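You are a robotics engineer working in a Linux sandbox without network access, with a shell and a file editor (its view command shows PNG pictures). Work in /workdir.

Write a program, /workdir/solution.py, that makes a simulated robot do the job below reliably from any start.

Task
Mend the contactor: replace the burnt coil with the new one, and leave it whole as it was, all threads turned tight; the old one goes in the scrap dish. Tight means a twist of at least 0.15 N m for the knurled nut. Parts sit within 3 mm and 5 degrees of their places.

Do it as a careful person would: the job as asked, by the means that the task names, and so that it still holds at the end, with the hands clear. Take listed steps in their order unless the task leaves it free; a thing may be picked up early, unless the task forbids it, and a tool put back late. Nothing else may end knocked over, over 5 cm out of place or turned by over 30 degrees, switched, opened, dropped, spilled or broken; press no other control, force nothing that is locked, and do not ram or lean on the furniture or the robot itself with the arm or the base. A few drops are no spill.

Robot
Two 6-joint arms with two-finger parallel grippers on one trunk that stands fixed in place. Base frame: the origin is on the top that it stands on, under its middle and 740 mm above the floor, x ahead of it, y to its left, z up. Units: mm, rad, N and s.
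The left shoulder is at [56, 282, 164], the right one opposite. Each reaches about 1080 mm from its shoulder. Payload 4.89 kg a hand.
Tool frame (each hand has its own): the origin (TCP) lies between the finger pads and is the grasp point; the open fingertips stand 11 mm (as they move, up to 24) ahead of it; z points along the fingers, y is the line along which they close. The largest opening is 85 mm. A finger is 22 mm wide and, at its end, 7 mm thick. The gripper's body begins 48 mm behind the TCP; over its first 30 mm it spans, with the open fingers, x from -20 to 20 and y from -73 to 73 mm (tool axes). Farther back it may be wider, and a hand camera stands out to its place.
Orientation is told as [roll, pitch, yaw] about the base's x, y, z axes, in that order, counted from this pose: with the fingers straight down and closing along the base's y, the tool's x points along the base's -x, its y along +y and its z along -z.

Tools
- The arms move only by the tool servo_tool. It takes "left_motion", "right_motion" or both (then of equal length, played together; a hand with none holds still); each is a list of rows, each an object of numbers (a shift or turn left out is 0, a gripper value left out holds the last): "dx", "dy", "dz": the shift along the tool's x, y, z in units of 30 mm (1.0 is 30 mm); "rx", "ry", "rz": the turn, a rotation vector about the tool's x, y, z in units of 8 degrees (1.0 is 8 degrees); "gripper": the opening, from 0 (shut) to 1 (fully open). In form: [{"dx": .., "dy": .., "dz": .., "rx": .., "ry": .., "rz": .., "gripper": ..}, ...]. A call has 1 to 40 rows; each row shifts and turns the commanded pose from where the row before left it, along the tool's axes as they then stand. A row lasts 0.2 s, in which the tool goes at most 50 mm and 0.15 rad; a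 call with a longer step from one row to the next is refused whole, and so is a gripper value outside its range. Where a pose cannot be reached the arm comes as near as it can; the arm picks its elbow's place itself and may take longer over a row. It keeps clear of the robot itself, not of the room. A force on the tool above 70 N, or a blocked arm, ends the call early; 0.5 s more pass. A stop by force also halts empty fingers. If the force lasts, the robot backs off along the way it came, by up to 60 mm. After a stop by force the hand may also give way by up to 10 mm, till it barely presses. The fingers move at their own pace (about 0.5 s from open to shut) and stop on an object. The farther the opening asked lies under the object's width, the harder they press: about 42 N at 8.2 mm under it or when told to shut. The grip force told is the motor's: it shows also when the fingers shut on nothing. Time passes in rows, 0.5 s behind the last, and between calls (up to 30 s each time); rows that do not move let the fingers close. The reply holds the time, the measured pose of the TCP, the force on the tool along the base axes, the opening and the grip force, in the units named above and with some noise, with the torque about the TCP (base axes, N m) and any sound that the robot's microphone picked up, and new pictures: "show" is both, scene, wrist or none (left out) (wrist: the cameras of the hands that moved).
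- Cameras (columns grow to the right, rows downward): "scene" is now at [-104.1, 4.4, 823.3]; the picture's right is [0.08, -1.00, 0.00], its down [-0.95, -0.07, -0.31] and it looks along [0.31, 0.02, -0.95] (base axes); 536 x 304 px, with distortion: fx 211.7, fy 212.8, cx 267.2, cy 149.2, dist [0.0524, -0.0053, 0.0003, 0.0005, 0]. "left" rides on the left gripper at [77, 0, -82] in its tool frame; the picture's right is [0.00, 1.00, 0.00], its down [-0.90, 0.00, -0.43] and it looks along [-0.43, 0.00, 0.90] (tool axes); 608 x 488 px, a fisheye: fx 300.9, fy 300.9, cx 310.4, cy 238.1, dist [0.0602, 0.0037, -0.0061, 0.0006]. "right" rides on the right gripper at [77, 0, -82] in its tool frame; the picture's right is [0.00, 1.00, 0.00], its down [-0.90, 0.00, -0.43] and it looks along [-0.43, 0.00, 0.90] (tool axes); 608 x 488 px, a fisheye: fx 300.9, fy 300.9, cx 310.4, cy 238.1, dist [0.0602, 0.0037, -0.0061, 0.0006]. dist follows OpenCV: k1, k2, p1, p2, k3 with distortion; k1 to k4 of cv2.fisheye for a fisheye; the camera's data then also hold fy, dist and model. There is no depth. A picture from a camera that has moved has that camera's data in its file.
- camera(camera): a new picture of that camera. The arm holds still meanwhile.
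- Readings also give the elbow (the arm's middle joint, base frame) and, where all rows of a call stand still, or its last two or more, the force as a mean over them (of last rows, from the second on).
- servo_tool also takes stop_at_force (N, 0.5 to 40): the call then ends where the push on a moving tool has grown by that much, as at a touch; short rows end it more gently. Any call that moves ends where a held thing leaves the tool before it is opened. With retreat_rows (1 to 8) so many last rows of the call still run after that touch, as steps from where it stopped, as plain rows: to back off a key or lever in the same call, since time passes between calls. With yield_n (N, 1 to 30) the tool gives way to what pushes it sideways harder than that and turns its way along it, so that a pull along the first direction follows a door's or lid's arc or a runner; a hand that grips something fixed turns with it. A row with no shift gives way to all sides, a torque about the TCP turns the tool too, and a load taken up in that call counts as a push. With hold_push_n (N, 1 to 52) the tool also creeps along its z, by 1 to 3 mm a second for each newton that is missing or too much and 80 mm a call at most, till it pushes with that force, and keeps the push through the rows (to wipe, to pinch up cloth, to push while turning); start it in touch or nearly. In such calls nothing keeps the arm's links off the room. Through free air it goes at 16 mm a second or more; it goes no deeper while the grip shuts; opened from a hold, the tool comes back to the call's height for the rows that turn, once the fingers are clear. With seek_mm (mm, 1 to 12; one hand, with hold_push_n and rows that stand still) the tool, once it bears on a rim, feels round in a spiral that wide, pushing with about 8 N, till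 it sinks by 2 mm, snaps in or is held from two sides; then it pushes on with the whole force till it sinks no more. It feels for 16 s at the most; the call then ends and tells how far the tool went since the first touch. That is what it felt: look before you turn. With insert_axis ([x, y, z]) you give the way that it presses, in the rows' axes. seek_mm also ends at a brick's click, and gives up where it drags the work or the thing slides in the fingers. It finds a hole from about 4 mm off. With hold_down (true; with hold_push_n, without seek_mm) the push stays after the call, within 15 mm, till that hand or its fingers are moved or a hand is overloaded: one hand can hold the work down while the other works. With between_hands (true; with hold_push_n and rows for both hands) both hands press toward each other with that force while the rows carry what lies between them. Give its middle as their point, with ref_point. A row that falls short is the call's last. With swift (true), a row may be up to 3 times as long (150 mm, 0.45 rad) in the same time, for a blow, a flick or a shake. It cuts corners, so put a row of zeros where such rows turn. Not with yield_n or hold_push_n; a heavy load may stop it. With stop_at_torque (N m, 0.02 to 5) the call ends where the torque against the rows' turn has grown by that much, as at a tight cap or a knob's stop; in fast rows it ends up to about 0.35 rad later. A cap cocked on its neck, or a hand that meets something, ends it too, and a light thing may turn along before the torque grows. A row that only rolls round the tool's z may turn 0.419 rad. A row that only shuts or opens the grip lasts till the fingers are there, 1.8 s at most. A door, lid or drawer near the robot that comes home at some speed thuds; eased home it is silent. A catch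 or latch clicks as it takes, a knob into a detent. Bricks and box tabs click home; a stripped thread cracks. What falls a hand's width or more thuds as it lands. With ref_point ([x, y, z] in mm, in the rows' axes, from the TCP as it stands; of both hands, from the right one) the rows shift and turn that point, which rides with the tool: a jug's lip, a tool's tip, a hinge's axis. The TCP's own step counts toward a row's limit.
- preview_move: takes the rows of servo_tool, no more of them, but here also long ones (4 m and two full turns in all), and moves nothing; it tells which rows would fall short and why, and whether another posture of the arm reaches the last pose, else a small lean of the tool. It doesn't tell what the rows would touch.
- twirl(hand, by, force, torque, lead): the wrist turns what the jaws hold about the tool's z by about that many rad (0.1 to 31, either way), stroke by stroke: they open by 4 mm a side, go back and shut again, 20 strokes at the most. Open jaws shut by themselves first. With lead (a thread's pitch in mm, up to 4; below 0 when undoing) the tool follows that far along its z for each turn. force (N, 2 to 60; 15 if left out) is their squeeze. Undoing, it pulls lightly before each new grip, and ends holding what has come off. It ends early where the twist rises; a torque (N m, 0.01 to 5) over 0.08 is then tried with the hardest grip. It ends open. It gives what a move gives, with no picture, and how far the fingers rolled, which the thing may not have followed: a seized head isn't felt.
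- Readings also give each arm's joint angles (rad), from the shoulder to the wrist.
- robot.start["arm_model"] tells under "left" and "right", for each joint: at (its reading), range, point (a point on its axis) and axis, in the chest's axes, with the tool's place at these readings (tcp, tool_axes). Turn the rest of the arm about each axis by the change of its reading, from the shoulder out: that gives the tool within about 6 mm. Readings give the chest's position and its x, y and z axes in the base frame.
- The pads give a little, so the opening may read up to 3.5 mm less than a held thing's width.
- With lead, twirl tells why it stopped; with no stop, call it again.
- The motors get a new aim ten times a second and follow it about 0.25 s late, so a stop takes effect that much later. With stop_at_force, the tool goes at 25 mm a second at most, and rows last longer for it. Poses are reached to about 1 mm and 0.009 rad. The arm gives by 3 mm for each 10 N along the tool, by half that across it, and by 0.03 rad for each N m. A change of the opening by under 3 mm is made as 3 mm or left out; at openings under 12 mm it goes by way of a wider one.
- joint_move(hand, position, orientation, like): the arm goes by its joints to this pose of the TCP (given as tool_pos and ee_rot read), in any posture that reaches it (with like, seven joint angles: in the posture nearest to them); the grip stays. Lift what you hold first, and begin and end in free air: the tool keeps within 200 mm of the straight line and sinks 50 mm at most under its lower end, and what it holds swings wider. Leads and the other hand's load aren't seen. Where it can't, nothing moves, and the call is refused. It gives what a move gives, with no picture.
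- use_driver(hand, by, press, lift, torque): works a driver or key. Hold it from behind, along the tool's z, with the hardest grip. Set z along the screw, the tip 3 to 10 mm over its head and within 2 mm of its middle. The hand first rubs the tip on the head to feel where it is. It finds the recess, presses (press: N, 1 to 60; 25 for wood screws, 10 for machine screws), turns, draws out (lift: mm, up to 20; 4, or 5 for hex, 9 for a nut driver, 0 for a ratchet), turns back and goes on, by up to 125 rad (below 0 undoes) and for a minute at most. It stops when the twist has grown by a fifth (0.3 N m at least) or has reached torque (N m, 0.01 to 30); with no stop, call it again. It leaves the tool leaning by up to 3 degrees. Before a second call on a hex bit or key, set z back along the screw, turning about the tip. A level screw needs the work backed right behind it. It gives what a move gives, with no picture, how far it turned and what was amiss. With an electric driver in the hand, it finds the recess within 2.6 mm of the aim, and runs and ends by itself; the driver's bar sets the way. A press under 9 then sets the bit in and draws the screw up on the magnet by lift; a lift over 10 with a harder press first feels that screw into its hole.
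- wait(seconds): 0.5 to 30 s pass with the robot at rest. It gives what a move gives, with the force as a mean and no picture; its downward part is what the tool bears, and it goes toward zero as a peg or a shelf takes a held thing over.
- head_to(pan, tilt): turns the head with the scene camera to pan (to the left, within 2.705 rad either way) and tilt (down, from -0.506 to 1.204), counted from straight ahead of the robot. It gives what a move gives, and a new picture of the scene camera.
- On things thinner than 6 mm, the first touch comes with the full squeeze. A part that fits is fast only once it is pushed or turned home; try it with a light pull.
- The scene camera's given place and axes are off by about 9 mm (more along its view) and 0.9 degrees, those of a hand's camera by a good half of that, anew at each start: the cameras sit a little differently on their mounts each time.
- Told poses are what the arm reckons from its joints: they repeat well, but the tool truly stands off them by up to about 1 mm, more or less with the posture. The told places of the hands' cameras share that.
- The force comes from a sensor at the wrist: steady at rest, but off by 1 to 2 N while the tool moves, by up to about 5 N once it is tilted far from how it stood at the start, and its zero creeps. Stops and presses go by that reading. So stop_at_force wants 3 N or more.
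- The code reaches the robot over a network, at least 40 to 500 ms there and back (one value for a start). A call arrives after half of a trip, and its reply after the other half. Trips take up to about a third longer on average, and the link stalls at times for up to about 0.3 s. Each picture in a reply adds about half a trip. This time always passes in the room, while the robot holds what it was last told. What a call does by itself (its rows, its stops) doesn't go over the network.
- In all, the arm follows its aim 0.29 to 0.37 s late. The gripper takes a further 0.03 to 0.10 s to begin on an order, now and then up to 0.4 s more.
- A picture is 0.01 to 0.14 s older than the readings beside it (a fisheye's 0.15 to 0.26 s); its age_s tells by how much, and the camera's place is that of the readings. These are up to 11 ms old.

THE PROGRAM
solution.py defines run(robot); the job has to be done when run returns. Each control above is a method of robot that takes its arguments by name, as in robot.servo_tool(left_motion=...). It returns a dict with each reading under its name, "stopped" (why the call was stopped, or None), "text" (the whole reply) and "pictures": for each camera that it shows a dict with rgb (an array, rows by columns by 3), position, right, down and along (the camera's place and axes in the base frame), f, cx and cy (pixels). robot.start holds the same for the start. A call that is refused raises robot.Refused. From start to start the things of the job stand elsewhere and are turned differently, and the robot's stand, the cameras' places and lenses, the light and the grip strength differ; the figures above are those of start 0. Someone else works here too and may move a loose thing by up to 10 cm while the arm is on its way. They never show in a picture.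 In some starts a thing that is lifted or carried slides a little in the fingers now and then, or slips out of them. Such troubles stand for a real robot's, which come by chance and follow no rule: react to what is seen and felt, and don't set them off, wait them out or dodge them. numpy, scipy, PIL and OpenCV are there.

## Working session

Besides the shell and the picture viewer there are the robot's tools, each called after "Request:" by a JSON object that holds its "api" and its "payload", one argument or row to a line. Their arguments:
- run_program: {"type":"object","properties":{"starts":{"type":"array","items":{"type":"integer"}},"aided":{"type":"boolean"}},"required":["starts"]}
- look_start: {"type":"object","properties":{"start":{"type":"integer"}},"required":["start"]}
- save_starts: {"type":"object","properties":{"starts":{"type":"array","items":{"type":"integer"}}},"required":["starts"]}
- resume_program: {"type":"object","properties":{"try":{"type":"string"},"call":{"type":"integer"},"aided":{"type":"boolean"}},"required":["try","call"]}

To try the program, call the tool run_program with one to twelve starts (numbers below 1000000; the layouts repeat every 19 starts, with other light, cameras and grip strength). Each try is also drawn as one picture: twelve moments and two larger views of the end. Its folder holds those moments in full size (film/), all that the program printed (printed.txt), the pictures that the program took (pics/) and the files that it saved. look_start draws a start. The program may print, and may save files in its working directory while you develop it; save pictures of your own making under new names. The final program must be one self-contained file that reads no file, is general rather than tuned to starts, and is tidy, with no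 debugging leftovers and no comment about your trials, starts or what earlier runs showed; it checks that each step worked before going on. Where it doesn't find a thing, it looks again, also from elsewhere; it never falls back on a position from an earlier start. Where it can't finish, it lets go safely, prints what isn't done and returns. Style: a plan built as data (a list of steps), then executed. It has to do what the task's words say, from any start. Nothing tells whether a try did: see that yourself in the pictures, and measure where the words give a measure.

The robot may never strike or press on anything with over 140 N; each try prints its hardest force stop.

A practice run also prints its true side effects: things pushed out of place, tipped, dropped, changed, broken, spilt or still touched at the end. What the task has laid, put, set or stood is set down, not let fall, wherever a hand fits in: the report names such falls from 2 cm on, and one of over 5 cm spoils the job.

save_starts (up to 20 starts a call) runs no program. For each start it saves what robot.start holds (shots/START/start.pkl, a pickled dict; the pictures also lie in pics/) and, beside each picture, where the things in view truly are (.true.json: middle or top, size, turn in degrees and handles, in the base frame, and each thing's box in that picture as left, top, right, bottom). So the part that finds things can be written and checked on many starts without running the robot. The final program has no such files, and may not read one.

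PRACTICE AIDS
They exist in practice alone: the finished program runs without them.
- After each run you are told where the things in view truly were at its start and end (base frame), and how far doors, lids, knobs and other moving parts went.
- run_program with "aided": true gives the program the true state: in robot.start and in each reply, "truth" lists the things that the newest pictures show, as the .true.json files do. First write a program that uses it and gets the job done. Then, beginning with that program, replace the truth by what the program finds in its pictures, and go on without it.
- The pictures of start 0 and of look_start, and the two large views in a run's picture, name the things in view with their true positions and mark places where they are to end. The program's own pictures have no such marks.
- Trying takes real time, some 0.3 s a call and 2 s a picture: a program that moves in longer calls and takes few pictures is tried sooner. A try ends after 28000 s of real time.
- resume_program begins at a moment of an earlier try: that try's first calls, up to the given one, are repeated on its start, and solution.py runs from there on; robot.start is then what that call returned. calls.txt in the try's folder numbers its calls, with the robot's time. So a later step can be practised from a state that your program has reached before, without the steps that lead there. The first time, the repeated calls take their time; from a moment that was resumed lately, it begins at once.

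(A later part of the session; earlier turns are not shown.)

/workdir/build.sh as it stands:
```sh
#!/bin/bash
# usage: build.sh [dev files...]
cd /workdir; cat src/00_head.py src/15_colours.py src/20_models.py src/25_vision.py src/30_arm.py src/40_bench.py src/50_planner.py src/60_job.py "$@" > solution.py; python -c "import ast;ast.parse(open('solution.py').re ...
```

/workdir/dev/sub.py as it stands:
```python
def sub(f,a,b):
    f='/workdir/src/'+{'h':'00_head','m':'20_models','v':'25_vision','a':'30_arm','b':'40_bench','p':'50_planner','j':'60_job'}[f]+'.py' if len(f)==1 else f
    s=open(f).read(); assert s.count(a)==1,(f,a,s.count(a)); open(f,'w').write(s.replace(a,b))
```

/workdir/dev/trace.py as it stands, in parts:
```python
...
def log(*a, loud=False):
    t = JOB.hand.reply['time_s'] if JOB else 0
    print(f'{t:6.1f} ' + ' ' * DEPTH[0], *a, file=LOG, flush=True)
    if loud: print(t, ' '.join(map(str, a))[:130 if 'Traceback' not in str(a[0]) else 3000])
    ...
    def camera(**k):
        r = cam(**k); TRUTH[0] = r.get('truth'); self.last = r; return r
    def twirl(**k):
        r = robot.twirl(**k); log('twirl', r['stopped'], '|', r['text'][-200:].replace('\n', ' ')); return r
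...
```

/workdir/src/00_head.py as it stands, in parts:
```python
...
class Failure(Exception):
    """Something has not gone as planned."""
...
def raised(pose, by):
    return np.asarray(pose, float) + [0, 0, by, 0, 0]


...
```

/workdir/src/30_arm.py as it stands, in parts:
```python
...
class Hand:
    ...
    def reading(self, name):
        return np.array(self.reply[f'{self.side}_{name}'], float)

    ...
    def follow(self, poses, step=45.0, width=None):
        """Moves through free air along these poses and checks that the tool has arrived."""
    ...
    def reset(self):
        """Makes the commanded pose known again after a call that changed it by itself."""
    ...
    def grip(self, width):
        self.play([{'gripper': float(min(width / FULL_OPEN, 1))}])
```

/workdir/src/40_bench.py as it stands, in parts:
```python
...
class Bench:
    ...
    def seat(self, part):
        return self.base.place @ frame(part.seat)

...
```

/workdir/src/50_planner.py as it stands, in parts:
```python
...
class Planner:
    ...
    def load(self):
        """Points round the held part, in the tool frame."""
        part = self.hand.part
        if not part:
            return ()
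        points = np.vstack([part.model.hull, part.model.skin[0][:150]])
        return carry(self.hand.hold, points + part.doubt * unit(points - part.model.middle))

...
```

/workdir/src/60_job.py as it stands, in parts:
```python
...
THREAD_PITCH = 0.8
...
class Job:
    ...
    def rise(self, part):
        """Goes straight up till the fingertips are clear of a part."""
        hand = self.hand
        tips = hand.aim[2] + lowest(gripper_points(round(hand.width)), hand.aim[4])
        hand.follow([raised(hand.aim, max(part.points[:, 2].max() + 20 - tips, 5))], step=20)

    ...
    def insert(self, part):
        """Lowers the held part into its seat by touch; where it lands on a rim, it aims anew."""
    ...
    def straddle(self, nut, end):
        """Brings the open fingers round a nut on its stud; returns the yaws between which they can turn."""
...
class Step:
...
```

```bash
cd /workdir && ls; ls -d */ | head -50; for d in tries/02[5-7]* runs/02[5-7]*; do [ -d $d ] && echo $d && grep -h READ $d/log.txt $d/*/log.txt 2>/dev/null | cut -c1-260; done; cat dev/trace.py
```

```text
build.sh
dev
old
pics
runs
shots
solution.py
src
start0
tmp
dev/
old/
pics/
runs/
shots/
src/
start0/
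tmp/
runs/025_start41
runs/026_start41
 878.8   READ near nut open 0.000 Tz [-0.01 -0.01 -0.01 -0.01 -0.01] T [0.04 0.03] F [ 0. -0. -1.] w 38.1 0.1 [-33.0]
 885.4   READ near nut shut 0.000 Tz [-0.13 -0.16 -0.05 -0.1  -0.13] T [ 0.01 -0.02] F [-2. -3. -1.] w 23.5 35.9 [-33.0]
 892.1   READ near nut  -0.027 Tz [ 0.01  0.05 -0.15 -0.03  0.  ] T [0.06 0.06] F [-3. -2.  0.] w 23.5 35.3 [-32.0]
 898.9   READ near nut  -0.053 Tz [-0.16 -0.03 -0.05  0.   -0.15] T [ 0.14 -0.11] F [ 0. -1. -0.] w 23.5 35.6 [-32.0]
 905.6   READ near nut  -0.077 Tz [-0.15 -0.15 -0.12 -0.15  0.01] T [ 0.06 -0.05] F [ 0.  0. -1.] w 23.1 35.6 [-31.0]
 912.4   READ near nut  -0.100 Tz [-0.16 -0.09 -0.01 -0.17 -0.15] T [ 0.1  -0.02] F [ 0. -0. -1.] w 23.1 35.8 [-30.0]
 919.3   READ near nut  -0.131 Tz [-0.15 -0.15 -0.08 -0.14 -0.13] T [0.04 0.02] F [ 0. -0. -1.] w 22.8 36.4 [-27.0]
 926.1   READ near nut  -0.149 Tz [-0.1  -0.03  0.   -0.03 -0.04] T [ 0.09 -0.09] F [-0.  0. -1.] w 22.4 35.4 [-26.0]
 933.0   READ near nut  -0.175 Tz [-0.11  0.08 -0.09 -0.08  0.06] T [ 0.08 -0.09] F [-0. -0. -1.] w 22.1 36.2 [-27.0]
 939.8   READ near nut  -0.201 Tz [-0.12  0.04 -0.06  0.01 -0.15] T [ 0.05 -0.04] F [-0. -0. -1.] w 22.1 36.1 [-28.0]
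 946.6   READ near nut  -0.220 Tz [-0.14 -0.09  0.13  0.11  0.07] T [ 0.08 -0.01] F [-0. -0. -0.] w 22.1 35.5 [-29.0]
 953.4   READ near nut  -0.248 Tz [-0.07  0.04 -0.1   0.06  0.08] T [ 0.09 -0.13] F [-1.  0. -1.] w 22.1 35.7 [-31.0]
 960.1   READ near nut  -0.273 Tz [-0.11 -0.02 -0.08 -0.14 -0.04] T [ 0.08 -0.1 ] F [ 0. -1. -1.] w 22.1 35.7 [-32.0]
 966.9   READ near nut  -0.299 Tz [ 0.   -0.07  0.11 -0.09 -0.11] T [ 0.04 -0.05] F [-0.  0. -0.] w 22.1 35.5 [-33.0]
 973.5   READ near nut open -0.299 Tz [ 0.   -0.01  0.   -0.01  0.  ] T [ 0.01 -0.01] F [-0. -0. -1.] w 40.1 0.1 [-33.0]
 995.2   READ far nut open 0.000 Tz [-0.01 -0.01 -0.01  0.   -0.01] T [ 0.06 -0.02] F [-0. -0. -1.] w 37.1 0.1 [57.0]
1001.8   READ far nut shut -0.000 Tz [-0.08 -0.04  0.03 -0.01 -0.08] T [-0.09  0.09] F [-2. -3. -1.] w 23.5 36.0 [57.0]
1008.6   READ far nut  0.019 Tz [-0.07 -0.14 -0.03 -0.06 -0.18] T [ 0.04 -0.03] F [-4. -1. -1.] w 23.5 36.0 [58.0]
1015.6   READ far nut  0.046 Tz [-0.15 -0.09 -0.11 -0.11 -0.1 ] T [ 0.08 -0.09] F [-0. -1. -1.] w 23.5 36.4 [59.0]
1022.4   READ far nut  0.070 Tz [-0.18 -0.07 -0.1  -0.15 -0.04] T [0.16 0.01] F [-0. -1. -0.] w 23.5 35.9 [59.0]
1029.3   READ far nut  0.094 Tz [ 0.04 -0.17 -0.13  0.01 -0.12] T [0.05 0.04] F [-4. -5. -0.] w 23.5 36.0 [60.0]
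1036.1   READ far nut  0.119 Tz [ 0.02  0.01  0.05  0.02 -0.07] T [-0.06  0.18] F [-2. -2. -0.] w 23.5 35.3 [60.0]
1043.0   READ far nut  0.147 Tz [-0.16  0.02 -0.08 -0.09  0.06] T [0.03 0.09] F [-3. -5. -1.] w 23.5 35.8 [60.0]
1049.8   READ far nut  0.173 Tz [ 0.   -0.09  0.03 -0.01 -0.09] T [ 0.12 -0.05] F [-4. -3. -1.] w 23.5 36.1 [61.0]
1056.5   READ far nut  0.199 Tz [-0.09  0.05 -0.09 -0.03 -0.07] T [0.01 0.05] F [-4. -5. -1.] w 23.5 36.1 [61.0]
1063.4   READ far nut  0.297 Tz [-0.08  0.02  0.06  0.02  0.06] T [ 0.19 -0.09] F [-4. -3. -0.] w 23.5 36.1 [61.0]
1070.2   READ far nut  0.400 Tz [0.15 0.13 0.19 0.18 0.18] T [-0.03  0.1 ] F [-4. -5. -1.] w 23.1 35.7 [61.0]
1076.9   READ far nut  0.498 Tz [ 0.04  0.17 -0.05  0.08 -0.04] T [ 0.08 -0.03] F [-4. -6. -1.] w 22.4 36.2 [61.0]
1083.7   READ far nut  0.590 Tz [-0.19 -0.07 -0.07 -0.03 -0.16] T [ 0.05 -0.09] F [-1. -5. -1.] w 22.4 36.0 [63.0]
1090.4   READ far nut  0.695 Tz [-0.16 -0.09 -0.03 -0.03 -0.01] T [0.06 0.06] F [-3. -6. -1.] w 22.4 35.9 [69.0]
1097.4   READ far nut open 0.700 Tz [-0.01 -0.01  0.   -0.01 -0.01] T [ 0.09 -0.01] F [-0. -1. -1.] w 40.1 0.0 [69.0]
runs/027_start41
 876.0   READ near nut begin [-33.0] None None None []
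 893.1   READ near nut 3 0.25 [-52.0] 0.314 2 the twist at the wrist rose to the torque asked for []
 912.2   READ near nut 3 0.25 [-63.0] 0.768 2 the twist at the wrist rose to the torque asked for []
 927.0   READ near nut 3 0.3 [-67.0] 0.0 2 the twist at the wrist rose to the torque asked for []
 941.5   READ near nut 3 0.35 [-67.0] 0.0 2 the twist at the wrist rose to the torque asked for []
 956.6   READ near nut 3 0.4 [-68.0] 0.14 2 the twist at the wrist rose to the torque asked for []
 984.1   READ near nut 3 0.5 [-70.0] 3.002 4 None []
1007.0   READ near nut 3 0.6 [-74.0] 3.002 3 None []
1028.1   READ near nut 3 0.8 [-77.0] 3.002 3 None []
1048.6   READ near nut 3 1.0 [-79.0] 3.002 3 None []
1065.1   READ far nut begin [58.0] None None None []
1089.7   READ far nut -2.5 None [171.0] -2.496 3 None []
1108.6   READ far nut 5 0.05 [101.0] 0.681 2 the twist at the wrist rose to the torque asked for []
1123.7   READ far nut 5 0.08 [101.0] 0.14 2 the twist at the wrist rose to the torque asked for []
1138.8   READ far nut 5 0.1 [94.0] 0.0 2 the twist at the wrist rose to the torque asked for []
1153.9   READ far nut 5 0.15 [86.0] 0.0 2 the twist at the wrist rose to the torque asked for []
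1169.0   READ far nut 5 0.15 [63.0] 0.14 2 the twist at the wrist rose to the torque asked for []
1183.9   READ far nut 5 0.2 [60.0] 0.14 2 the twist at the wrist rose to the torque asked for []
1199.5   READ far nut 5 0.25 [56.0] 0.14 2 the twist at the wrist rose to the torque asked for []
1215.2   READ far nut 5 0.25 [55.0] 0.14 2 the twist at the wrist rose to the torque asked for []
1231.3   READ far nut 5 0.3 [53.0] 0.332 2 the twist at the wrist rose to the torque asked for []
1247.4   READ far nut 5 0.35 [52.0] 0.14 2 the twist at the wrist rose to the torque asked for []
1263.0   READ far nut 5 0.4 [52.0] 0.349 2 the twist at the wrist rose to the torque asked for []
1304.9   READ far nut 5 0.5 [47.0] 4.992 6 None []


# ======== dev trace
import pickle, time, traceback, functools
np.set_printoptions(suppress=True, linewidth=200, precision=2)
LOG = open('log.txt', 'w'); JOB = None; DEPTH = [0]; SPOT = [0]; NV = [0]; TRUTH = [None]
SAVE = globals().get('SAVE', 'trouble')
def log(*a, loud=False):
    t = JOB.hand.reply['time_s'] if JOB else 0
    print(f'{t:6.1f} ' + ' ' * DEPTH[0], *a, file=LOG, flush=True)
    if loud: print(t, ' '.join(map(str, a))[:130 if 'Traceback' not in str(a[0]) else 3000])
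def brief(x):
    if isinstance(x, Thing): return x.name
    if isinstance(x, Step): return x.words
    if isinstance(x, Grasp): return f'Grasp({x.pose} open {x.opening:.0f} w {x.width:.0f} swing {x.swing:.2f} {x.straight})'
    if isinstance(x, Sighting): return f'S({brief(x.place)} c{x.colours:.2f} e{x.edges:.2f})'
    if isinstance(x, View): return f'v{x.n}'
    if isinstance(x, np.ndarray) and x.shape == (4, 4): return f'P({x[:3, 3].round(1)} yaw {np.degrees(yaw_of(x)):.0f} tilt {np.degrees(tilt_of(x)):.0f})'
    if isinstance(x, (list, tuple)): return '[' + ' '.join(brief(y) for y in x[:5]) + ']'
    if isinstance(x, float): return f'{x:.2f}'
    if callable(x): return 'f'
    return str(x).replace('\n', '')[:70]
def traced(cls, name, enter=True):
    f = getattr(cls, name)
    @functools.wraps(f)
    def g(self, *a, **k):
        if enter: log(name, *map(brief, a))
        DEPTH[0] += 1; t0 = time.process_time(); SPOT[0] += name == 'free_spot'
        try: r = f(self, *a, **k)
        except Exception as e:
            if not hasattr(e, 'told') and not (name == 'grasp' and SPOT[0]):
                e.told = 1; log('!!', name, type(e).__name__, re.sub(r'stopped in row.*?: |; the comm.*', '', str(e))[:150], JOB.hand.part.name if JOB.hand.part else '', JOB.hand.pose.round(), loud='purpose' not in str(e))
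                if not isinstance(e, Failure): log(traceback.format_exc(), loud=True)
            raise
        finally: DEPTH[0] -= 1; SPOT[0] -= name == 'free_spot'
        if not enter and not (name == 'grasp' and SPOT[0]): log(name, *map(brief, a), '->', brief(r), f'({time.process_time() - t0:.1f}s)')
        return r
    setattr(cls, name, g)
TN = {'near nut': 'knurled nut', 'far nut': 'knurled nut', 'cover': 'contactor cover', 'leaflet': 'contactor leaflet'}
def true_of(thing):
    ts = [t for t in TRUTH[0] or [] if t['name'] == TN.get(thing.name, thing.name)]
    if not ts or thing.place is None: return ''
    t = min(ts, key=lambda t: np.linalg.norm(t['centre'] - thing.middle))
    return f"err {(thing.middle - t['centre']).round(1)} true tilt {t['tilt']} yaw {t['yaw'] + 90}"
_init = Job.__init__
def init(self, robot):
    global JOB
    _init(self, robot); JOB = self
    cam = robot.camera
    def camera(**k):
        r = cam(**k); TRUTH[0] = r.get('truth'); self.last = r; return r
    def twirl(**k):
        r = robot.twirl(**k); log('twirl', r['stopped'], '|', r['text'][-200:].replace('\n', ' ')); return r
    def servo_tool(**k):
        r = robot.servo_tool(**k)
        for key in r:
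            if 'sound' in key and r[key]: log('SOUND', r[key])
        return r
    self.robot = self.hand.robot = type('R', (), {'camera': staticmethod(camera), 'twirl': staticmethod(twirl), 'servo_tool': staticmethod(servo_tool), '__getattr__': lambda s, n: getattr(robot, n)})()
Job.__init__ = init
_look = Job.look
def look(self):
    v = _look(self); NV[0] += 1; v.n = NV[0]; v.reply = self.last
    v.state = {k: x for k, x in self.hand.reply.items() if k not in ('pictures', 'truth')}
    return v
Job.look = look
def dump(kind, thing, views, **more):
    b = JOB.bench
    things = {t.name: (t.place, t.doubt) for t in (b.base, b.dish, b.leaflet, *b.parts.values())}
    vs = [dict(picture=v.reply['pictures']['left'], truth=v.reply.get('truth'), state=v.state, solids=[(s.material, s.place, s.half, s.hole, s.round) for s in v.robot_solids]) for v in views]
    pickle.dump(dict(name=thing.name, views=vs, things=things, mount=JOB.mount, border=b.mat.border, free=b.mat.free, **more), open(f'd{views[-1].n:03d}_{kind}_{thing.name.replace(" ", "_")}.pkl', 'wb'))
_accept = Bench.accept
def accept(self, thing, views, s, expected=False):
    r = _accept(self, thing, views, s, expected)
    log('accept' if r else 'REJECT', thing.name, brief(views), brief(s), expected, true_of(thing if r else replace(thing, place=s.place)), loud=False)
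    return r
Bench.accept = accept
for _n in ('examine', 'scan', 'locate'):
    def _mk(n):
        f = getattr(Bench, n)
        def g(self, thing, views, *a, **k):
            if n == 'examine' or (n == 'scan' and len(a) > 2) or SAVE == 'all': dump(n, thing, views, args=a[:2])
            before = thing.place, thing.doubt
            r = f(self, thing, views, *a, **k)
            if n == 'locate' and not r and SAVE != 'all':
                after = thing.place, thing.doubt; thing.place, thing.doubt = before; dump(n, thing, views); thing.place, thing.doubt = after
            return r
        setattr(Bench, n, g)
    _mk(_n)
_held = Bench.measure_held
def held(self, part, view, axes):
    before = part.place; sights = []; _s = self.sight
    self.sight = lambda *a, **k: (sights.append(_s(*a, **k)) or sights[-1])
    r = _held(self, part, view, axes); del self.sight
    h = np.linalg.inv(JOB.hand.place) @ part.place; d = shift_between(part.model, before, part.place)
    log('held' if r and d < 2 else 'SLID' if r else 'UNSEEN', part.name, brief(view), h[:3, 3].round(1), f'tilt {np.degrees(tilt_of(part.place)):.1f}', *[f'c{s[0].colours:.2f} e{s[0].edges:.2f}' for s in sights], 'w', JOB.hand.width, true_of(part), loud=not r or d >= 6)
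    if not r or SAVE == 'all':
        after, part.place = part.place, before; dump('held', part, [view], axes=axes); part.place = after
    return r
Bench.measure_held = held
for _n in ('do', 'take', 'lift', 'carry', 'set_down', 'put_aside', 'insert', 'straddle', 'spin', 'recover', 'ease_out', 'examine', 'release', 'give_up'): traced(Job, _n)
for _n in ('way_to', 'grasp', 'free_spot', 'viewpoint', 'dish_spot', 'push_way', 'stroke_range'): traced(Planner, _n, False)
traced(Bench, 'scan', False); traced(Bench, 'sight_freely', False); traced(Hand, 'lower', False)
_reaches = Hand.reaches
def reaches(self, stops, leading=0):
    r = _reaches(self, stops, leading)
    if not r: log('out of reach', brief(stops[leading:]))
    return r
Hand.reaches = reaches
_run = run
def run(robot):
    _run(robot); log('end', 'cpu', round(time.process_time()), 'views', NV[0], 'mount', JOB.mount, loud=True)
```

```bash
cd /workdir && cat dev/sub.py; grep -h "twirl" runs/023_start3[3-6]/log.txt | cut -c1-330 | head -12; ls runs/023_start41 | head -20; tail -5 runs/023_start41/calls.txt; for s in 33 34 35 36 38 39 40 42; do tail -1 runs/023_start$s/calls.txt | cut -c1-150; done; grep -n "def stroke_range" -A22 src/50_planner.py
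```

```text
def sub(f,a,b):
    f='/workdir/src/'+{'h':'00_head','m':'20_models','v':'25_vision','a':'30_arm','b':'40_bench','p':'50_planner','j':'60_job'}[f]+'.py' if len(f)==1 else f
    s=open(f).read(); assert s.count(a)==1,(f,a,s.count(a)); open(f,'w').write(s.replace(a,b))
 970.2   twirl the twist at the wrist rose to the torque asked for | 0.1, 164.0] chest axes: [[1.0, 0.0, 0.0], [0.0, 1.0, 0.0], [0.0, 0.0, 1.0]] head pan, tilt: [0.162, 1.124] fingers rolled: 9.756 strokes: 5 stopped: the twist at the wrist rose to the torque asked for
1097.9   twirl the twist at the wrist rose to the torque asked for | 0.1, 164.0] chest axes: [[1.0, 0.0, 0.0], [0.0, 1.0, 0.0], [0.0, 0.0, 1.0]] head pan, tilt: [0.162, 1.124] fingers rolled: 9.617 strokes: 5 stopped: the twist at the wrist rose to the torque asked for
 894.7   twirl the twist at the wrist rose to the torque asked for | 1, 164.0] chest axes: [[1.0, 0.0, 0.0], [0.0, 1.0, 0.0], [0.0, 0.0, 1.0]] head pan, tilt: [-0.168, 1.189] fingers rolled: 11.275 strokes: 6 stopped: the twist at the wrist rose to the torque asked for
1029.2   twirl the twist at the wrist rose to the torque asked for | .1, 164.0] chest axes: [[1.0, 0.0, 0.0], [0.0, 1.0, 0.0], [0.0, 0.0, 1.0]] head pan, tilt: [-0.168, 1.189] fingers rolled: 8.604 strokes: 5 stopped: the twist at the wrist rose to the torque asked for
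1719.3   twirl the twist at the wrist rose to the torque asked for | .0, 164.0] chest axes: [[1.0, 0.0, 0.0], [0.0, 1.0, 0.0], [0.0, 0.0, 1.0]] head pan, tilt: [-0.442, 1.164] fingers rolled: 7.924 strokes: 5 stopped: the twist at the wrist rose to the torque asked for
1891.5   twirl None | ] right_elbow: [51.9, -392.1, 588.0] chest position: [0.0, 0.0, 164.0] chest axes: [[1.0, 0.0, 0.0], [0.0, 1.0, 0.0], [0.0, 0.0, 1.0]] head pan, tilt: [-0.442, 1.164] fingers rolled: 12.008 strokes: 5
1932.1   twirl None | ] right_elbow: [51.9, -392.1, 588.0] chest position: [0.0, 0.0, 164.0] chest axes: [[1.0, 0.0, 0.0], [0.0, 1.0, 0.0], [0.0, 0.0, 1.0]] head pan, tilt: [-0.442, 1.164] fingers rolled: 12.008 strokes: 6
1982.5   twirl None | ] right_elbow: [51.9, -392.1, 588.0] chest position: [0.0, 0.0, 164.0] chest axes: [[1.0, 0.0, 0.0], [0.0, 1.0, 0.0], [0.0, 0.0, 1.0]] head pan, tilt: [-0.442, 1.164] fingers rolled: 12.008 strokes: 6
2033.8   twirl the twist at the wrist rose to the torque asked for | .0, 164.0] chest axes: [[1.0, 0.0, 0.0], [0.0, 1.0, 0.0], [0.0, 0.0, 1.0]] head pan, tilt: [-0.442, 1.164] fingers rolled: 2.077 strokes: 3 stopped: the twist at the wrist rose to the torque asked for
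2113.0   twirl the twist at the wrist rose to the torque asked for | .0, 163.9] chest axes: [[1.0, 0.0, 0.0], [0.0, 1.0, 0.0], [0.0, 0.0, 1.0]] head pan, tilt: [-0.082, 1.189] fingers rolled: 5.585 strokes: 4 stopped: the twist at the wrist rose to the torque asked for
2236.4   twirl the twist at the wrist rose to the torque asked for | .0, 163.9] chest axes: [[1.0, 0.0, 0.0], [0.0, 1.0, 0.0], [0.0, 0.0, 1.0]] head pan, tilt: [-0.082, 1.189] fingers rolled: 6.615 strokes: 4 stopped: the twist at the wrist rose to the torque asked for
calls.txt
d012_scan_near_nut.pkl
d013_scan_near_nut.pkl
d016_examine_near_nut.pkl
d018_scan_near_nut.pkl
d021_examine_near_nut.pkl
d042_scan_burnt_coil.pkl
d045_examine_burnt_coil.pkl
film
film.png
log.txt
pics
printed.txt
solution.py
427 856.2 s preview_move
428 858.7 s servo_tool
429 858.9 s camera
430 860.0 s preview_move
431 861.9 s servo_tool
563 1145.4 s servo_tool
542 1075.5 s servo_tool
948 2058.2 s servo_tool
969 2274.5 s servo_tool
677 1116.5 s servo_tool
539 1227.2 s servo_tool
415 928.0 s servo_tool
608 1278.6 s servo_tool
268:    def stroke_range(self, pose):
269-        """The yaws between which the hand can turn freely at a nut."""
270-        hand = self.hand
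271-        poses = np.tile(pose, (60, 1))
272-        poses[:, 3] = hand.posture(pose)['heading'][0] + np.linspace(-WRIST_TURN, WRIST_TURN, 60)
273-        others = [solid for solid in self.obstacles() if np.hypot(*(solid.place[:2, 3] - pose[:2])) > 45]
274-        for least in (12, 22):
275-            runs, count = ndimage.label(hand.clearance(poses, 38, others) > least)
276-            free = poses[runs == 1 + np.argmax(np.bincount(runs)[1:])] if count else []
277-            if len(free) > 8 and self.in_reach(free[0], free[-1]):
278-                return free[0, 3], free[-1, 3]
279-        raise Failure('there is no room to turn the nut')
```

```bash
cd /workdir && python - <<'E'
import glob,pickle,re
for d in sorted(glob.glob('runs/02[013]_*')):
    fs=[]
    for f in glob.glob(d+'/d*held*.pkl')[:2]:
        s=pickle.load(open(f,'rb'))['views'][0]['state']; fs.append((s['left_finger_force'],s['left_width']))
    print(d,fs)
E
```

```text
runs/020_start1 []
runs/020_start13 []
runs/020_start14 []
runs/020_start15 []
runs/020_start16 []
runs/020_start17 []
runs/020_start18 [(43.7, 22.3)]
runs/020_start19 [(35.9, 23.7)]
runs/020_start2 []
runs/020_start20 []
runs/020_start21 []
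runs/020_start22 []
runs/021_start23 []
runs/021_start24 []
runs/021_start25 []
runs/021_start26 []
runs/021_start27 []
runs/021_start28 []
runs/021_start29 []
runs/021_start30 []
runs/021_start31 []
runs/021_start32 []
runs/023_start33 []
runs/023_start34 []
runs/023_start35 []
runs/023_start36 []
runs/023_start37 []
runs/023_start38 []
runs/023_start39 []
runs/023_start40 []
runs/023_start41 []
runs/023_start42 []
```

```bash
cd /workdir && python - <<'E'
import sys; sys.path.insert(0,'dev')
from sub import sub
sub('j','''TIGHTENING_TORQUE = 0.25
''','''SEATING_TORQUE = 0.25
TIGHTENING_TORQUE = 0.4
''')
sub('j',"limit = {'stop_at_torque': TIGHTENING_TORQUE}","limit = {'stop_at_torque': SEATING_TORQUE}")
sub('j','''    def recover(self, part):''','''    def twirl(self, start, by, torque):
        """Turns the nut between the open fingers on by an angle; tells whether the twist rose to the torque."""
        hand = self.hand
        hand.grip(34)
        hand.follow([raised(start, hand.aim[2] - start[2])])
        hand.reply = self.robot.twirl(hand=hand.side, by=by, force=15, torque=torque, lead=THREAD_PITCH)
        stopped = hand.reply['stopped']
        hand.reset()
        if stopped and 'torque asked for' not in stopped:
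            raise Failure(stopped)
        return bool(stopped)

    def tighten(self, start):
        """Runs a nut down and turns it tight, with a margin since the knurl makes the felt twist uneven."""
        if not any(self.twirl(start, 12.0, SEATING_TORQUE) for _ in range(6)):
            return False
        for _ in range(3):
            self.twirl(start, 1.5, TIGHTENING_TORQUE)
        return self.twirl(start, 1.0, SEATING_TORQUE)

    def recover(self, part):''')
sub('j','''        hand.grip(34)
        hand.follow([np.r_[hand.aim[:3], min(high, (low + high) / 2 + 1.6), 0]])
        for _ in range(6):
            hand.reply = self.robot.twirl(hand=hand.side, by=12.0, force=15, torque=TIGHTENING_TORQUE, lead=THREAD_PITCH)
            if hand.reply['stopped']:
                break
        tight = 'torque asked for' in (hand.reply['stopped'] or '')
        hand.reset()
''','''        tight = self.tighten(np.r_[hand.aim[:3], min(high, (low + high) / 2 + 1.6), 0])
''')
E
cat > tmp/tight.py <<'E'

_tw = Job.twirl
CUR = [None]
def read(self, tag):
    nut = CUR[0]
    ts = [t for t in self.robot.camera(camera='left')['truth'] if t['name'] == 'knurled nut' and np.linalg.norm(t['centre'] - nut.middle) < 10]
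    log('READ', nut.name, tag, [(t['yaw'], t['centre'][2]) for t in ts], 'z', self.hand.aim[:3].round(1))
def tw(self, start, by, torque):
    r = _tw(self, start, by, torque); read(self, f'{by} {torque} {r}'); return r
Job.twirl = tw
def probe(self, nut):
    b, hand = self.bench, self.hand; CUR[0] = nut
    for p in b.parts.values():
        if p.name != 'burnt coil': p.place, p.doubt = b.seat(p), 0.0
    b.parts['burnt coil'].doubt = np.inf
    low, high = self.straddle(nut, 1)
    start = np.r_[hand.aim[:3], min(high, (low + high) / 2 + 1.6), 0]
    read(self, 'begin')
    for back in (-2.5, -3.2, -1.8):
        hand.grip(34); hand.follow([np.r_[hand.aim[:3], (low + high) / 2, 0]])
        hand.reply = self.robot.twirl(hand='left', by=back, force=60, lead=-0.8); hand.reset(); read(self, f'undo {back}')
        log('READ', 'tight', self.tighten(start))
    hand.reset(); hand.grip(40); self.rise(nut)
PLAN = [Step(probe, 'near nut', 'a'), Step(probe, 'far nut', 'b')]
E
./build.sh dev/trace.py tmp/resume.py tmp/tight.py
```

```text
2100 solution.py
```

Request:
{"api": "resume_program", "payload": {
  "try": "023_start41",
  "call": 431,
  "aided": true
}}

```text
start 41: the program ran to its end; ended at 1578 s after 205 calls; force stops 0; side effects: none; picture: runs/028_start41/film.png
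truly, at the start (base frame, mm): new coil middle [156.0, -18.0, 14.0], turned -32.0 degrees; contactor cover middle [260.0, 90.0, 55.0], turned -90.0 degrees; knurled nut middle [229.0, 109.0, 95.0], turned -90.0 degrees; knurled nut middle [291.0, 71.0, 95.0], turned -90.0 degrees; con scrap top [290.0, -67.0, 4.0], turned -119.0 degrees; contactor leaflet middle [533.0, 115.0, 133.0], turned -92.0 degrees; scrap dish middle [290.0, -67.0, 14.0], turned -119.0 degrees
truly, at the end (base frame, mm): contactor cover middle [260.0, 90.0, 55.0], turned -90.0 degrees; knurled nut middle [229.0, 109.0, 95.0], turned -68.0 degrees; knurled nut middle [291.0, 71.0, 95.0], turned 52.0 degrees; burnt coil middle [290.0, -68.0, 18.0], turned -90.0 degrees; con scrap top [290.0, -67.0, 4.0], turned -119.0 degrees; scrap dish middle [290.0, -67.0, 14.0], turned -119.0 degrees; contactor leaflet middle [533.0, 115.0, 133.0], turned -92.0 degrees
The contactor is mended.
1577.8 end cpu 2 views 2 mount [ 1.58  1.01 -4.62  0.    0.   -0.01]
```

```bash
cd /workdir && grep -h -E "READ|!!" runs/028_start41/log.txt | cut -c1-200; grep -h -o "fingers rolled.*strokes: [0-9]*" runs/028_start41/log.txt | awk '{printf "%s/%s ", $3,$5}'
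```

```text
 876.0   READ near nut begin [(-33.0, 95.0)] z [228.9 109.8 112.3]
 899.5   READ near nut undo -2.5 [(115.0, 95.0)] z [229.2 108.4 112.4]
 920.3   READ near nut 12.0 0.25 True [(-43.0, 95.0)] z [229.1 108.6 112.1]
 943.4   READ near nut 1.5 0.4 True [(-67.0, 95.0)] z [228.8 109.1 111.8]
 959.4   READ near nut 1.5 0.4 True [(-68.0, 95.0)] z [229.4 109.5 111.8]
 974.7   READ near nut 1.5 0.4 True [(-68.0, 95.0)] z [229.  109.1 112. ]
 990.1   READ near nut 1.0 0.25 True [(-68.0, 95.0)] z [229.4 109.6 111.9]
 990.1   READ tight True
1025.2   READ near nut undo -3.2 [(75.0, 95.0)] z [228.9 108.9 111.9]
1046.6   READ near nut 12.0 0.25 True [(-47.0, 95.0)] z [228.8 109.  111.8]
1067.9   READ near nut 1.5 0.4 True [(-67.0, 95.0)] z [228.9 109.2 111.1]
1084.3   READ near nut 1.5 0.4 True [(-68.0, 95.0)] z [229.5 109.7 111.2]
1099.3   READ near nut 1.5 0.4 True [(-68.0, 95.0)] z [229.4 109.5 111.1]
1114.7   READ near nut 1.0 0.25 True [(-68.0, 95.0)] z [228.9 109.  111.2]
1114.7   READ tight True
1137.8   READ near nut undo -1.8 [(-7.0, 95.0)] z [228.9 109.  111. ]
1153.8   READ near nut 12.0 0.25 True [(-46.0, 95.0)] z [229.4 109.2 110.9]
1174.3   READ near nut 1.5 0.4 True [(-65.0, 95.0)] z [229.3 109.  110.5]
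1190.3   READ near nut 1.5 0.4 True [(-67.0, 95.0)] z [229.6 109.6 109.9]
1205.3   READ near nut 1.5 0.4 True [(-68.0, 95.0)] z [229.3 109.3 109.9]
1220.7   READ near nut 1.0 0.25 True [(-68.0, 95.0)] z [229.7 109.8 110.2]
1220.7   READ tight True
1233.7   READ far nut begin [(57.0, 95.0)] z [290.6  71.7 112.2]
1257.5   READ far nut undo -2.5 [(171.0, 95.0)] z [291.2  70.2 112.2]
1276.0   READ far nut 12.0 0.25 True [(77.0, 95.0)] z [290.9  70.7 112.2]
1292.8   READ far nut 1.5 0.4 True [(55.0, 95.0)] z [291.5  71.5 112.3]
1308.8   READ far nut 1.5 0.4 True [(53.0, 95.0)] z [291.   71.1 112.1]
1329.3   READ far nut 1.5 0.4 False [(51.0, 95.0)] z [290.9  71.  111.7]
1346.3   READ far nut 1.0 0.25 True [(51.0, 95.0)] z [291.3  71.4 111.3]
1346.3   READ tight True
1382.0   READ far nut undo -3.2 [(-141.0, 95.0)] z [290.8  71.  111.4]
1402.9   READ far nut 12.0 0.25 True [(67.0, 95.0)] z [290.5  71.3 111.2]
1420.4   READ far nut 1.5 0.4 True [(59.0, 95.0)] z [290.8  70.9 111.1]
1435.8   READ far nut 1.5 0.4 True [(54.0, 95.0)] z [291.6  71.5 111.3]
1452.4   READ far nut 1.5 0.4 True [(52.0, 95.0)] z [291.6  71.5 111.7]
1469.1   READ far nut 1.0 0.25 True [(52.0, 95.0)] z [291.1  71.1 111.5]
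1469.1   READ tight True
1491.5   READ far nut undo -1.8 [(131.0, 95.0)] z [290.8  71.  111.4]
1509.7   READ far nut 12.0 0.25 True [(77.0, 95.0)] z [290.8  71.  111.5]
1525.2   READ far nut 1.5 0.4 True [(62.0, 95.0)] z [291.4  71.2 111.8]
1540.5   READ far nut 1.5 0.4 True [(55.0, 95.0)] z [290.8  71.  111.8]
1556.4   READ far nut 1.5 0.4 True [(53.0, 95.0)] z [291.4  71.3 112. ]
1574.1   READ far nut 1.0 0.25 True [(52.0, 95.0)] z [291.2  71.3 112.4]
1574.1   READ tight True
-2.496/3 2.985/3 1.239/2 0.14/2 0.14/2 0.122/2 -3.194/4 2.077/3 1.239/2 0.14/2 0.14/2 0.14/2 -1.798/3 0.314/2 1.239/2 0.0/2 0.14/2 0.122/2 -2.496/3 1.414/3 0.14/2 0.332/2 1.501/3 0.0/2 -3.194/4 2.531/3 0.157/2 0.314/2 0.349/2 0.332/2 -1.798/3 0.768/2 0.0/2 0.14/2 0.314/2 0.332/2 
```

```bash
cd /workdir && cat > tmp/tight2.py <<'E'

_tw = Job.twirl
CUR = [None]
def read(self, tag):
    nut = CUR[0]
    ts = [t for t in self.robot.camera(camera='left')['truth'] if t['name'] == 'knurled nut' and np.linalg.norm(t['centre'] - nut.middle) < 10]
    log('READ', nut.name, tag, [(t['yaw'], t['centre'][2]) for t in ts], 'z', self.hand.aim[:3].round(1), loud=True)
def tw(self, start, by, torque):
    r = _tw(self, start, by, torque); read(self, f'{by} {torque} {r}'); return r
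Job.twirl = tw
def probe(self, nut):
    b, hand = self.bench, self.hand; CUR[0] = nut
    low, high = self.straddle(nut, 1)
    start = np.r_[hand.aim[:3], min(high, (low + high) / 2 + 1.6), 0]
    read(self, 'begin')
    self.tighten(start)
    hand.grip(0); log('grip', hand.reading('finger_force'), loud=True)
    hand.grip(40); self.rise(nut)
PLAN = PLAN[:3] + [Step(probe, 'near nut', 'a'), Step(probe, 'far nut', 'b')]
E
./build.sh dev/trace.py tmp/tight2.py
```

```text
2081 solution.py
```

Request:
{"api": "run_program", "payload": {
  "starts": [41,18,5,9],
  "aided": true
}}

```text
start 41: the program ran to its end; ended at 253 s after 114 calls; force stops 0; side effects: none; picture: runs/029_start41/film.png
truly, at the start (base frame, mm): new coil middle [156.0, -18.0, 14.0], turned -32.0 degrees; contactor cover middle [260.0, 90.0, 55.0], turned -90.0 degrees; knurled nut middle [229.0, 109.0, 95.0], turned -90.0 degrees; knurled nut middle [291.0, 71.0, 95.0], turned -90.0 degrees; con scrap top [290.0, -67.0, 4.0], turned -119.0 degrees; contactor leaflet middle [533.0, 115.0, 133.0], turned -92.0 degrees; scrap dish middle [290.0, -67.0, 14.0], turned -119.0 degrees
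truly, at the end (base frame, mm): new coil middle [156.0, -18.0, 14.0], turned -32.0 degrees; contactor cover middle [260.0, 90.0, 55.0], turned -90.0 degrees; knurled nut middle [229.0, 109.0, 95.0], turned 152.0 degrees; knurled nut middle [291.0, 71.0, 95.0], turned -138.0 degrees; con scrap top [290.0, -67.0, 4.0], turned -119.0 degrees; scrap dish middle [290.0, -67.0, 14.0], turned -119.0 degrees; contactor leaflet middle [533.0, 115.0, 133.0], turned -92.0 degrees
64.1 READ near nut begin [(-90.0, 95.0)] z [228.6 109.6 112.2]
83.9 READ near nut 12.0 0.25 True [(-161.0, 95.0)] z [228.5 109.4 112.7]
105.9 READ near nut 1.5 0.4 False [(163.0, 95.0)] z [229.7 109.  115.1]
121.6 READ near nut 1.5 0.4 True [(157.0, 95.0)] z [229.3 109.2 115.3]
137.2 READ near nut 1.5 0.4 True [(152.0, 95.0)] z [229.1 108.9 115.4]
152.1 READ near nut 1.0 0.25 True [(152.0, 95.0)] z [229.6 109.4 115.2]
153.3 grip 35.4
165.8 READ far nut begin [(-90.0, 95.0)] z [290.6  71.7 112.4]
181.6 READ far nut 12.0 0.25 True [(-120.0, 95.0)] z [291.4  71.1 111.9]
197.5 READ far nut 1.5 0.4 True [(-127.0, 95.0)] z [291.5  71.3 112.4]
214.2 READ far nut 1.5 0.4 True [(-132.0, 95.0)] z [291.   71.  112.2]
233.3 READ far nut 1.5 0.4 True [(-137.0, 95.0)] z [292.1  71.5 112.2]
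248.3 READ far nut 1.0 0.25 True [(-138.0, 95.0)] z [291.2  71.4 111.9]
249.6 grip 35.5
The contactor is mended.
252.6 end cpu 18 views 11 mount [ 1.74  1.16 -4.62  0.    0.   -0.01]

start 18: the program ran to its end; ended at 305 s after 114 calls; force stops 0; side effects: none; picture: runs/029_start18/film.png
truly, at the start (base frame, mm): new coil middle [66.0, 158.0, 14.0], turned -40.0 degrees; contactor cover middle [210.0, 140.0, 55.0], turned -90.0 degrees; knurled nut middle [179.0, 159.0, 95.0], turned -90.0 degrees; knurled nut middle [241.0, 121.0, 95.0], turned -90.0 degrees; con scrap top [184.0, -65.0, 4.0], turned -64.0 degrees; contactor leaflet middle [497.0, 101.0, 133.0], turned -87.0 degrees; scrap dish middle [184.0, -65.0, 14.0], turned -64.0 degrees
truly, at the end (base frame, mm): new coil middle [66.0, 158.0, 14.0], turned -40.0 degrees; contactor cover middle [210.0, 140.0, 55.0], turned -90.0 degrees; knurled nut middle [179.0, 159.0, 95.0], turned 151.0 degrees; knurled nut middle [241.0, 121.0, 95.0], turned -145.0 degrees; con scrap top [184.0, -65.0, 4.0], turned -64.0 degrees; scrap dish middle [184.0, -65.0, 14.0], turned -64.0 degrees; contactor leaflet middle [497.0, 101.0, 133.0], turned -87.0 degrees
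83.3 READ near nut begin [(-90.0, 95.0)] z [180.4 159.3 112.6]
104.7 READ near nut 12.0 0.25 True [(-157.0, 95.0)] z [179.2 159.3 112.5]
123.5 READ near nut 1.5 0.4 True [(-172.0, 95.0)] z [180.5 159.7 112.5]
146.0 READ near nut 1.5 0.4 False [(154.0, 95.0)] z [180.3 159.  114.6]
165.1 READ near nut 1.5 0.4 True [(150.0, 95.0)] z [179.7 159.1 115.3]
183.2 READ near nut 1.0 0.25 True [(151.0, 95.0)] z [180.1 159.5 115.3]
185.2 grip 43.8
202.1 READ far nut begin [(-90.0, 95.0)] z [242.2 121.4 112.5]
220.8 READ far nut 12.0 0.25 True [(-121.0, 95.0)] z [241.9 121.6 112.1]
239.4 READ far nut 1.5 0.4 True [(-128.0, 95.0)] z [242.  121.7 112.2]
261.0 READ far nut 1.5 0.4 True [(-138.0, 95.0)] z [241.7 121.4 112.3]
281.4 READ far nut 1.5 0.4 True [(-144.0, 95.0)] z [241.7 121.6 111.8]
298.4 READ far nut 1.0 0.25 True [(-145.0, 95.0)] z [241.7 121.7 111.7]
300.5 grip 44.0
The contactor is mended.
304.7 end cpu 19 views 11 mount [-6.6  -0.92  6.01  0.   -0.    0.  ]

start 5: the program ran to its end; ended at 278 s after 114 calls; force stops 0; side effects: none; picture: runs/029_start5/film.png
truly, at the start (base frame, mm): new coil middle [173.0, -32.0, 14.0], turned 43.0 degrees; contactor cover middle [310.0, 40.0, 55.0], turned -90.0 degrees; knurled nut middle [279.0, 59.0, 95.0], turned -90.0 degrees; knurled nut middle [341.0, 21.0, 95.0], turned -90.0 degrees; con scrap top [341.0, -227.0, 4.0], turned -101.0 degrees; contactor leaflet middle [595.0, 18.0, 133.0], turned -93.0 degrees; scrap dish middle [341.0, -227.0, 14.0], turned -101.0 degrees
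truly, at the end (base frame, mm): new coil middle [173.0, -32.0, 14.0], turned 43.0 degrees; contactor cover middle [310.0, 40.0, 55.0], turned -90.0 degrees; knurled nut middle [279.0, 59.0, 95.0], turned 155.0 degrees; knurled nut middle [341.0, 21.0, 95.0], turned -135.0 degrees; con scrap top [341.0, -227.0, 4.0], turned -101.0 degrees; contactor leaflet middle [595.0, 18.0, 133.0], turned -93.0 degrees; scrap dish middle [341.0, -227.0, 14.0], turned -101.0 degrees
73.2 READ near nut begin [(-90.0, 95.0)] z [278.7  59.2 112.6]
94.8 READ near nut 12.0 0.25 True [(-163.0, 95.0)] z [279.4  58.3 112.9]
113.9 READ near nut 1.5 0.4 True [(-173.0, 95.0)] z [279.2  58.8 113.5]
131.6 READ near nut 1.5 0.4 True [(178.0, 95.0)] z [279.3  58.6 114.7]
144.8 READ near nut 1.5 0.4 False [(154.0, 95.0)] z [279.9  58.2 116. ]
162.8 READ near nut 1.0 0.25 True [(155.0, 95.0)] z [279.3  58.9 115.3]
164.5 grip 31.6
179.4 READ far nut begin [(-90.0, 95.0)] z [340.5  21.2 111.9]
198.3 READ far nut 12.0 0.25 True [(-120.0, 95.0)] z [341.   20.7 111.6]
215.3 READ far nut 1.5 0.4 True [(-125.0, 95.0)] z [341.2  20.7 111.9]
233.1 READ far nut 1.5 0.4 True [(-129.0, 95.0)] z [341.3  20.7 111.6]
253.5 READ far nut 1.5 0.4 True [(-134.0, 95.0)] z [341.2  20.7 111.6]
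272.9 READ far nut 1.0 0.25 True [(-135.0, 95.0)] z [341.3  20.9 111.4]
274.6 grip 31.9
The contactor is mended.
277.7 end cpu 17 views 11 mount [ 5.47 -0.79  1.67  0.   -0.   -0.  ]

start 9: the program ran to its end; ended at 279 s after 114 calls; force stops 0; side effects: none; picture: runs/029_start9/film.png
truly, at the start (base frame, mm): new coil middle [83.0, 65.0, 14.0], turned -10.0 degrees; contactor cover middle [210.0, 40.0, 55.0], turned -90.0 degrees; knurled nut middle [179.0, 59.0, 95.0], turned -90.0 degrees; knurled nut middle [241.0, 21.0, 95.0], turned -90.0 degrees; con scrap top [243.0, -193.0, 4.0], turned -76.0 degrees; contactor leaflet middle [480.0, 33.0, 133.0], turned -92.0 degrees
truly, at the end (base frame, mm): new coil middle [83.0, 65.0, 14.0], turned -10.0 degrees; contactor cover middle [210.0, 40.0, 55.0], turned -90.0 degrees; knurled nut middle [179.0, 59.0, 95.0], turned 142.0 degrees; knurled nut middle [241.0, 21.0, 95.0], turned -137.0 degrees; con scrap top [243.0, -193.0, 4.0], turned -76.0 degrees; contactor leaflet middle [480.0, 33.0, 133.0], turned -92.0 degrees; scrap dish middle [243.0, -193.0, 14.0], turned -76.0 degrees
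69.5 READ near nut begin [(-90.0, 95.0)] z [179.   58.6 112.1]
91.7 READ near nut 12.0 0.25 True [(-167.0, 95.0)] z [178.9  59.2 112.7]
110.5 READ near nut 1.5 0.4 True [(-178.0, 95.0)] z [179.3  59.3 112.9]
127.9 READ near nut 1.5 0.4 True [(174.0, 95.0)] z [179.  59. 113.]
151.0 READ near nut 1.5 0.4 False [(141.0, 95.0)] z [179.4  58.4 116.3]
168.4 READ near nut 1.0 0.25 True [(142.0, 95.0)] z [179.2  59.3 115.3]
169.9 grip 40.0
183.8 READ far nut begin [(-89.0, 95.0)] z [240.9  20.7 112.4]
206.0 READ far nut 12.0 0.25 True [(-125.0, 95.0)] z [240.5  20.8 111.9]
223.4 READ far nut 1.5 0.4 True [(-130.0, 95.0)] z [240.6  21.1 111.8]
240.8 READ far nut 1.5 0.4 True [(-135.0, 95.0)] z [240.7  21.1 111.8]
258.3 READ far nut 1.5 0.4 True [(-138.0, 95.0)] z [240.8  21.2 111.7]
274.9 READ far nut 1.0 0.25 True [(-137.0, 95.0)] z [240.7  21.  111.6]
276.4 grip 39.5
The contactor is mended.
279.3 end cpu 18 views 11 mount [  4.74  -1.18 -14.33   0.01  -0.01  -0.  ]
```

```bash
cd /workdir && sed -i "s/^PLAN = PLAN\[:3\].*/PLAN = PLAN[:3] + [Step(probe, n + ' nut', 'a') for n in ('far', 'near', 'far', 'near')]/" tmp/tight2.py && sed -i "s/'z', self.hand.aim\[:3\].round(1), loud=True/'z', self.hand.aim[:3].round(1), self.hand.reading('wrist_force'), loud=True/" tmp/tight2.py && ./build.sh dev/trace.py tmp/tight2.py; grep -n "nut" src/20_models.py src/40_bench.py | head -20
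```

```text
2081 solution.py
src/40_bench.py:44:    nut = dict(entry=100, grip=26.5, pinch=13.35, face=3.65, slides=(-4.5, 4))
src/40_bench.py:46:    return [Part('near nut', NUT, 0.2, seat=(*STUDS[0], 86), **nut),
src/40_bench.py:47:            Part('far nut', NUT, 0.2, seat=(*STUDS[1], 86), **nut),
src/40_bench.py:90:        """Whether a part sits in its seat; a nut may be anywhere on its thread."""
```

Request:
{"api": "run_program", "payload": {
  "starts": [41],
  "aided": true
}}

```text
start 41: the program ran to its end; ended at 426 s after 188 calls; force stops 0; side effects: none; picture: runs/030_start41/film.png
truly, at the start (base frame, mm): new coil middle [156.0, -18.0, 14.0], turned -32.0 degrees; contactor cover middle [260.0, 90.0, 55.0], turned -90.0 degrees; knurled nut middle [229.0, 109.0, 95.0], turned -90.0 degrees; knurled nut middle [291.0, 71.0, 95.0], turned -90.0 degrees; con scrap top [290.0, -67.0, 4.0], turned -119.0 degrees; contactor leaflet middle [533.0, 115.0, 133.0], turned -92.0 degrees; scrap dish middle [290.0, -67.0, 14.0], turned -119.0 degrees
truly, at the end (base frame, mm): new coil middle [156.0, -18.0, 14.0], turned -32.0 degrees; contactor cover middle [260.0, 90.0, 55.0], turned -90.0 degrees; knurled nut middle [229.0, 109.0, 95.0], turned -150.0 degrees; knurled nut middle [291.0, 71.0, 95.0], turned 164.0 degrees; con scrap top [290.0, -67.0, 4.0], turned -119.0 degrees; scrap dish middle [290.0, -67.0, 14.0], turned -119.0 degrees; contactor leaflet middle [533.0, 115.0, 133.0], turned -92.0 degrees
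62.9 READ far nut begin [(-90.0, 95.0)] z [290.5  71.7 111.9] [-0.1  0.5 -0.5]
80.5 READ far nut 12.0 0.25 True [(-132.0, 95.0)] z [290.4  69.5 111.5] [-0.6  0.  -0.1]
100.7 READ far nut 1.5 0.4 False [(-171.0, 95.0)] z [291.1  71.  112.7] [ 0.   0.2 -0.8]
118.4 READ far nut 1.5 0.4 True [(-177.0, 95.0)] z [291.7  71.5 113.4] [-0.1  0.3 -1.4]
138.1 READ far nut 1.5 0.4 True [(173.0, 95.0)] z [291.8  71.3 115.1] [ 0.3  0.2 -0.8]
153.8 READ far nut 1.0 0.25 True [(166.0, 95.0)] z [291.2  71.6 115.1] [ 0.   0.1 -0.6]
155.0 grip 35.5
166.8 READ near nut begin [(-90.0, 95.0)] z [228.6 109.8 112.5] [-0.2 -0.2 -0.4]
183.2 READ near nut 12.0 0.25 True [(-113.0, 95.0)] z [229.4 109.3 111.7] [-0.1  0.1 -1. ]
198.8 READ near nut 1.5 0.4 True [(-126.0, 95.0)] z [229.5 109.5 112.4] [-0.2  0.  -1. ]
216.5 READ near nut 1.5 0.4 True [(-136.0, 95.0)] z [228.8 109.  113.4] [ 0.1  0.2 -1.1]
229.7 READ near nut 1.5 0.4 False [(-143.0, 95.0)] z [229.5 108.8 113.8] [-0.5  0.2 -0.6]
248.4 READ near nut 1.0 0.25 True [(-146.0, 95.0)] z [228.9 108.7 114.1] [-0.4  0.5 -0.6]
249.7 grip 35.7
261.7 READ far nut begin [(167.0, 95.0)] z [290.6  71.8 112.3] [-0.7  0.1 -0.2]
276.8 READ far nut 12.0 0.25 True [(166.0, 95.0)] z [291.3  71.5 112.9] [-0.2  0.2 -1.3]
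292.1 READ far nut 1.5 0.4 True [(166.0, 95.0)] z [291.2  71.5 113.2] [ 0.1  0.2 -0.3]
306.7 READ far nut 1.5 0.4 True [(165.0, 95.0)] z [291.2  71.3 113.5] [ 0.2 -0.1 -0.5]
321.4 READ far nut 1.5 0.4 True [(164.0, 95.0)] z [291.8  72.  113.8] [ 0.3  0.1 -1.3]
336.1 READ far nut 1.0 0.25 True [(164.0, 95.0)] z [291.2  71.3 114.1] [ 0.1  0.4 -0.9]
337.3 grip 35.2
349.1 READ near nut begin [(-146.0, 95.0)] z [228.6 109.7 112.4] [ 0.1  0.5 -0.5]
364.8 READ near nut 12.0 0.25 True [(-147.0, 95.0)] z [229.  109.2 112.8] [ 0.2  0.6 -0.4]
376.1 READ near nut 1.5 0.4 False [(-148.0, 95.0)] z [229.6 108.6 112.6] [-0.3 -0.1 -1.1]
393.0 READ near nut 1.5 0.4 True [(-149.0, 95.0)] z [229.1 109.2 112.6] [ 0.1 -0.3 -0.4]
408.0 READ near nut 1.5 0.4 True [(-150.0, 95.0)] z [229.7 109.8 113. ] [ 0.4  0.  -1. ]
422.5 READ near nut 1.0 0.25 True [(-150.0, 95.0)] z [229.2 109.5 113. ] [ 0.3  0.3 -0.8]
423.7 grip 36.2
The contactor is mended.
426.3 end cpu 18 views 13 mount [ 1.76  1.   -4.68  0.    0.   -0.01]
```

```bash
cd /workdir && python - <<'E'
import sys; sys.path.insert(0,'dev')
from sub import sub
sub('j',"        hand.follow([raised(start, hand.aim[2] - start[2])])\n","        hand.follow([start])\n")
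sub('j','''        if not any(self.twirl(start, 12.0, SEATING_TORQUE) for _ in range(6)):
            return False
''','''        for _ in range(6):
            down = self.twirl(start, 12.0, SEATING_TORQUE)
            start = raised(start, min(self.hand.aim[2] - start[2], 0))
            if down:
                break
        else:
            return False
''')
E
cat > tmp/tight3.py <<'E'

_tw = Job.twirl
CUR = [None]
def read(self, tag):
    ts = [t for t in self.robot.camera(camera='left')['truth'] if t['name'] == 'knurled nut' and np.linalg.norm((t['centre'] - self.hand.aim[:3])[:2]) < 10]
    CUR.append(f"{tag}:{ts[0]['yaw'] if ts else None}")
def tw(self, start, by, torque):
    r = _tw(self, start, by, torque); read(self, f'{torque}{"T" if r else "F"}'); return r
Job.twirl = tw
_ti = Job.tighten
def ti(self, start):
    CUR[:] = []; read(self, 'from'); r = _ti(self, start); log('READ', *CUR, f'z{self.hand.aim[2]:.1f}', loud=True); return r
Job.tighten = ti
PLAN = PLAN[:-1] + [Step(Job.screw_on, n + ' nut', 'a') for n in ('near', 'far')] + PLAN[-1:]
E
./build.sh dev/trace.py tmp/tight3.py
```

```text
2081 solution.py
```

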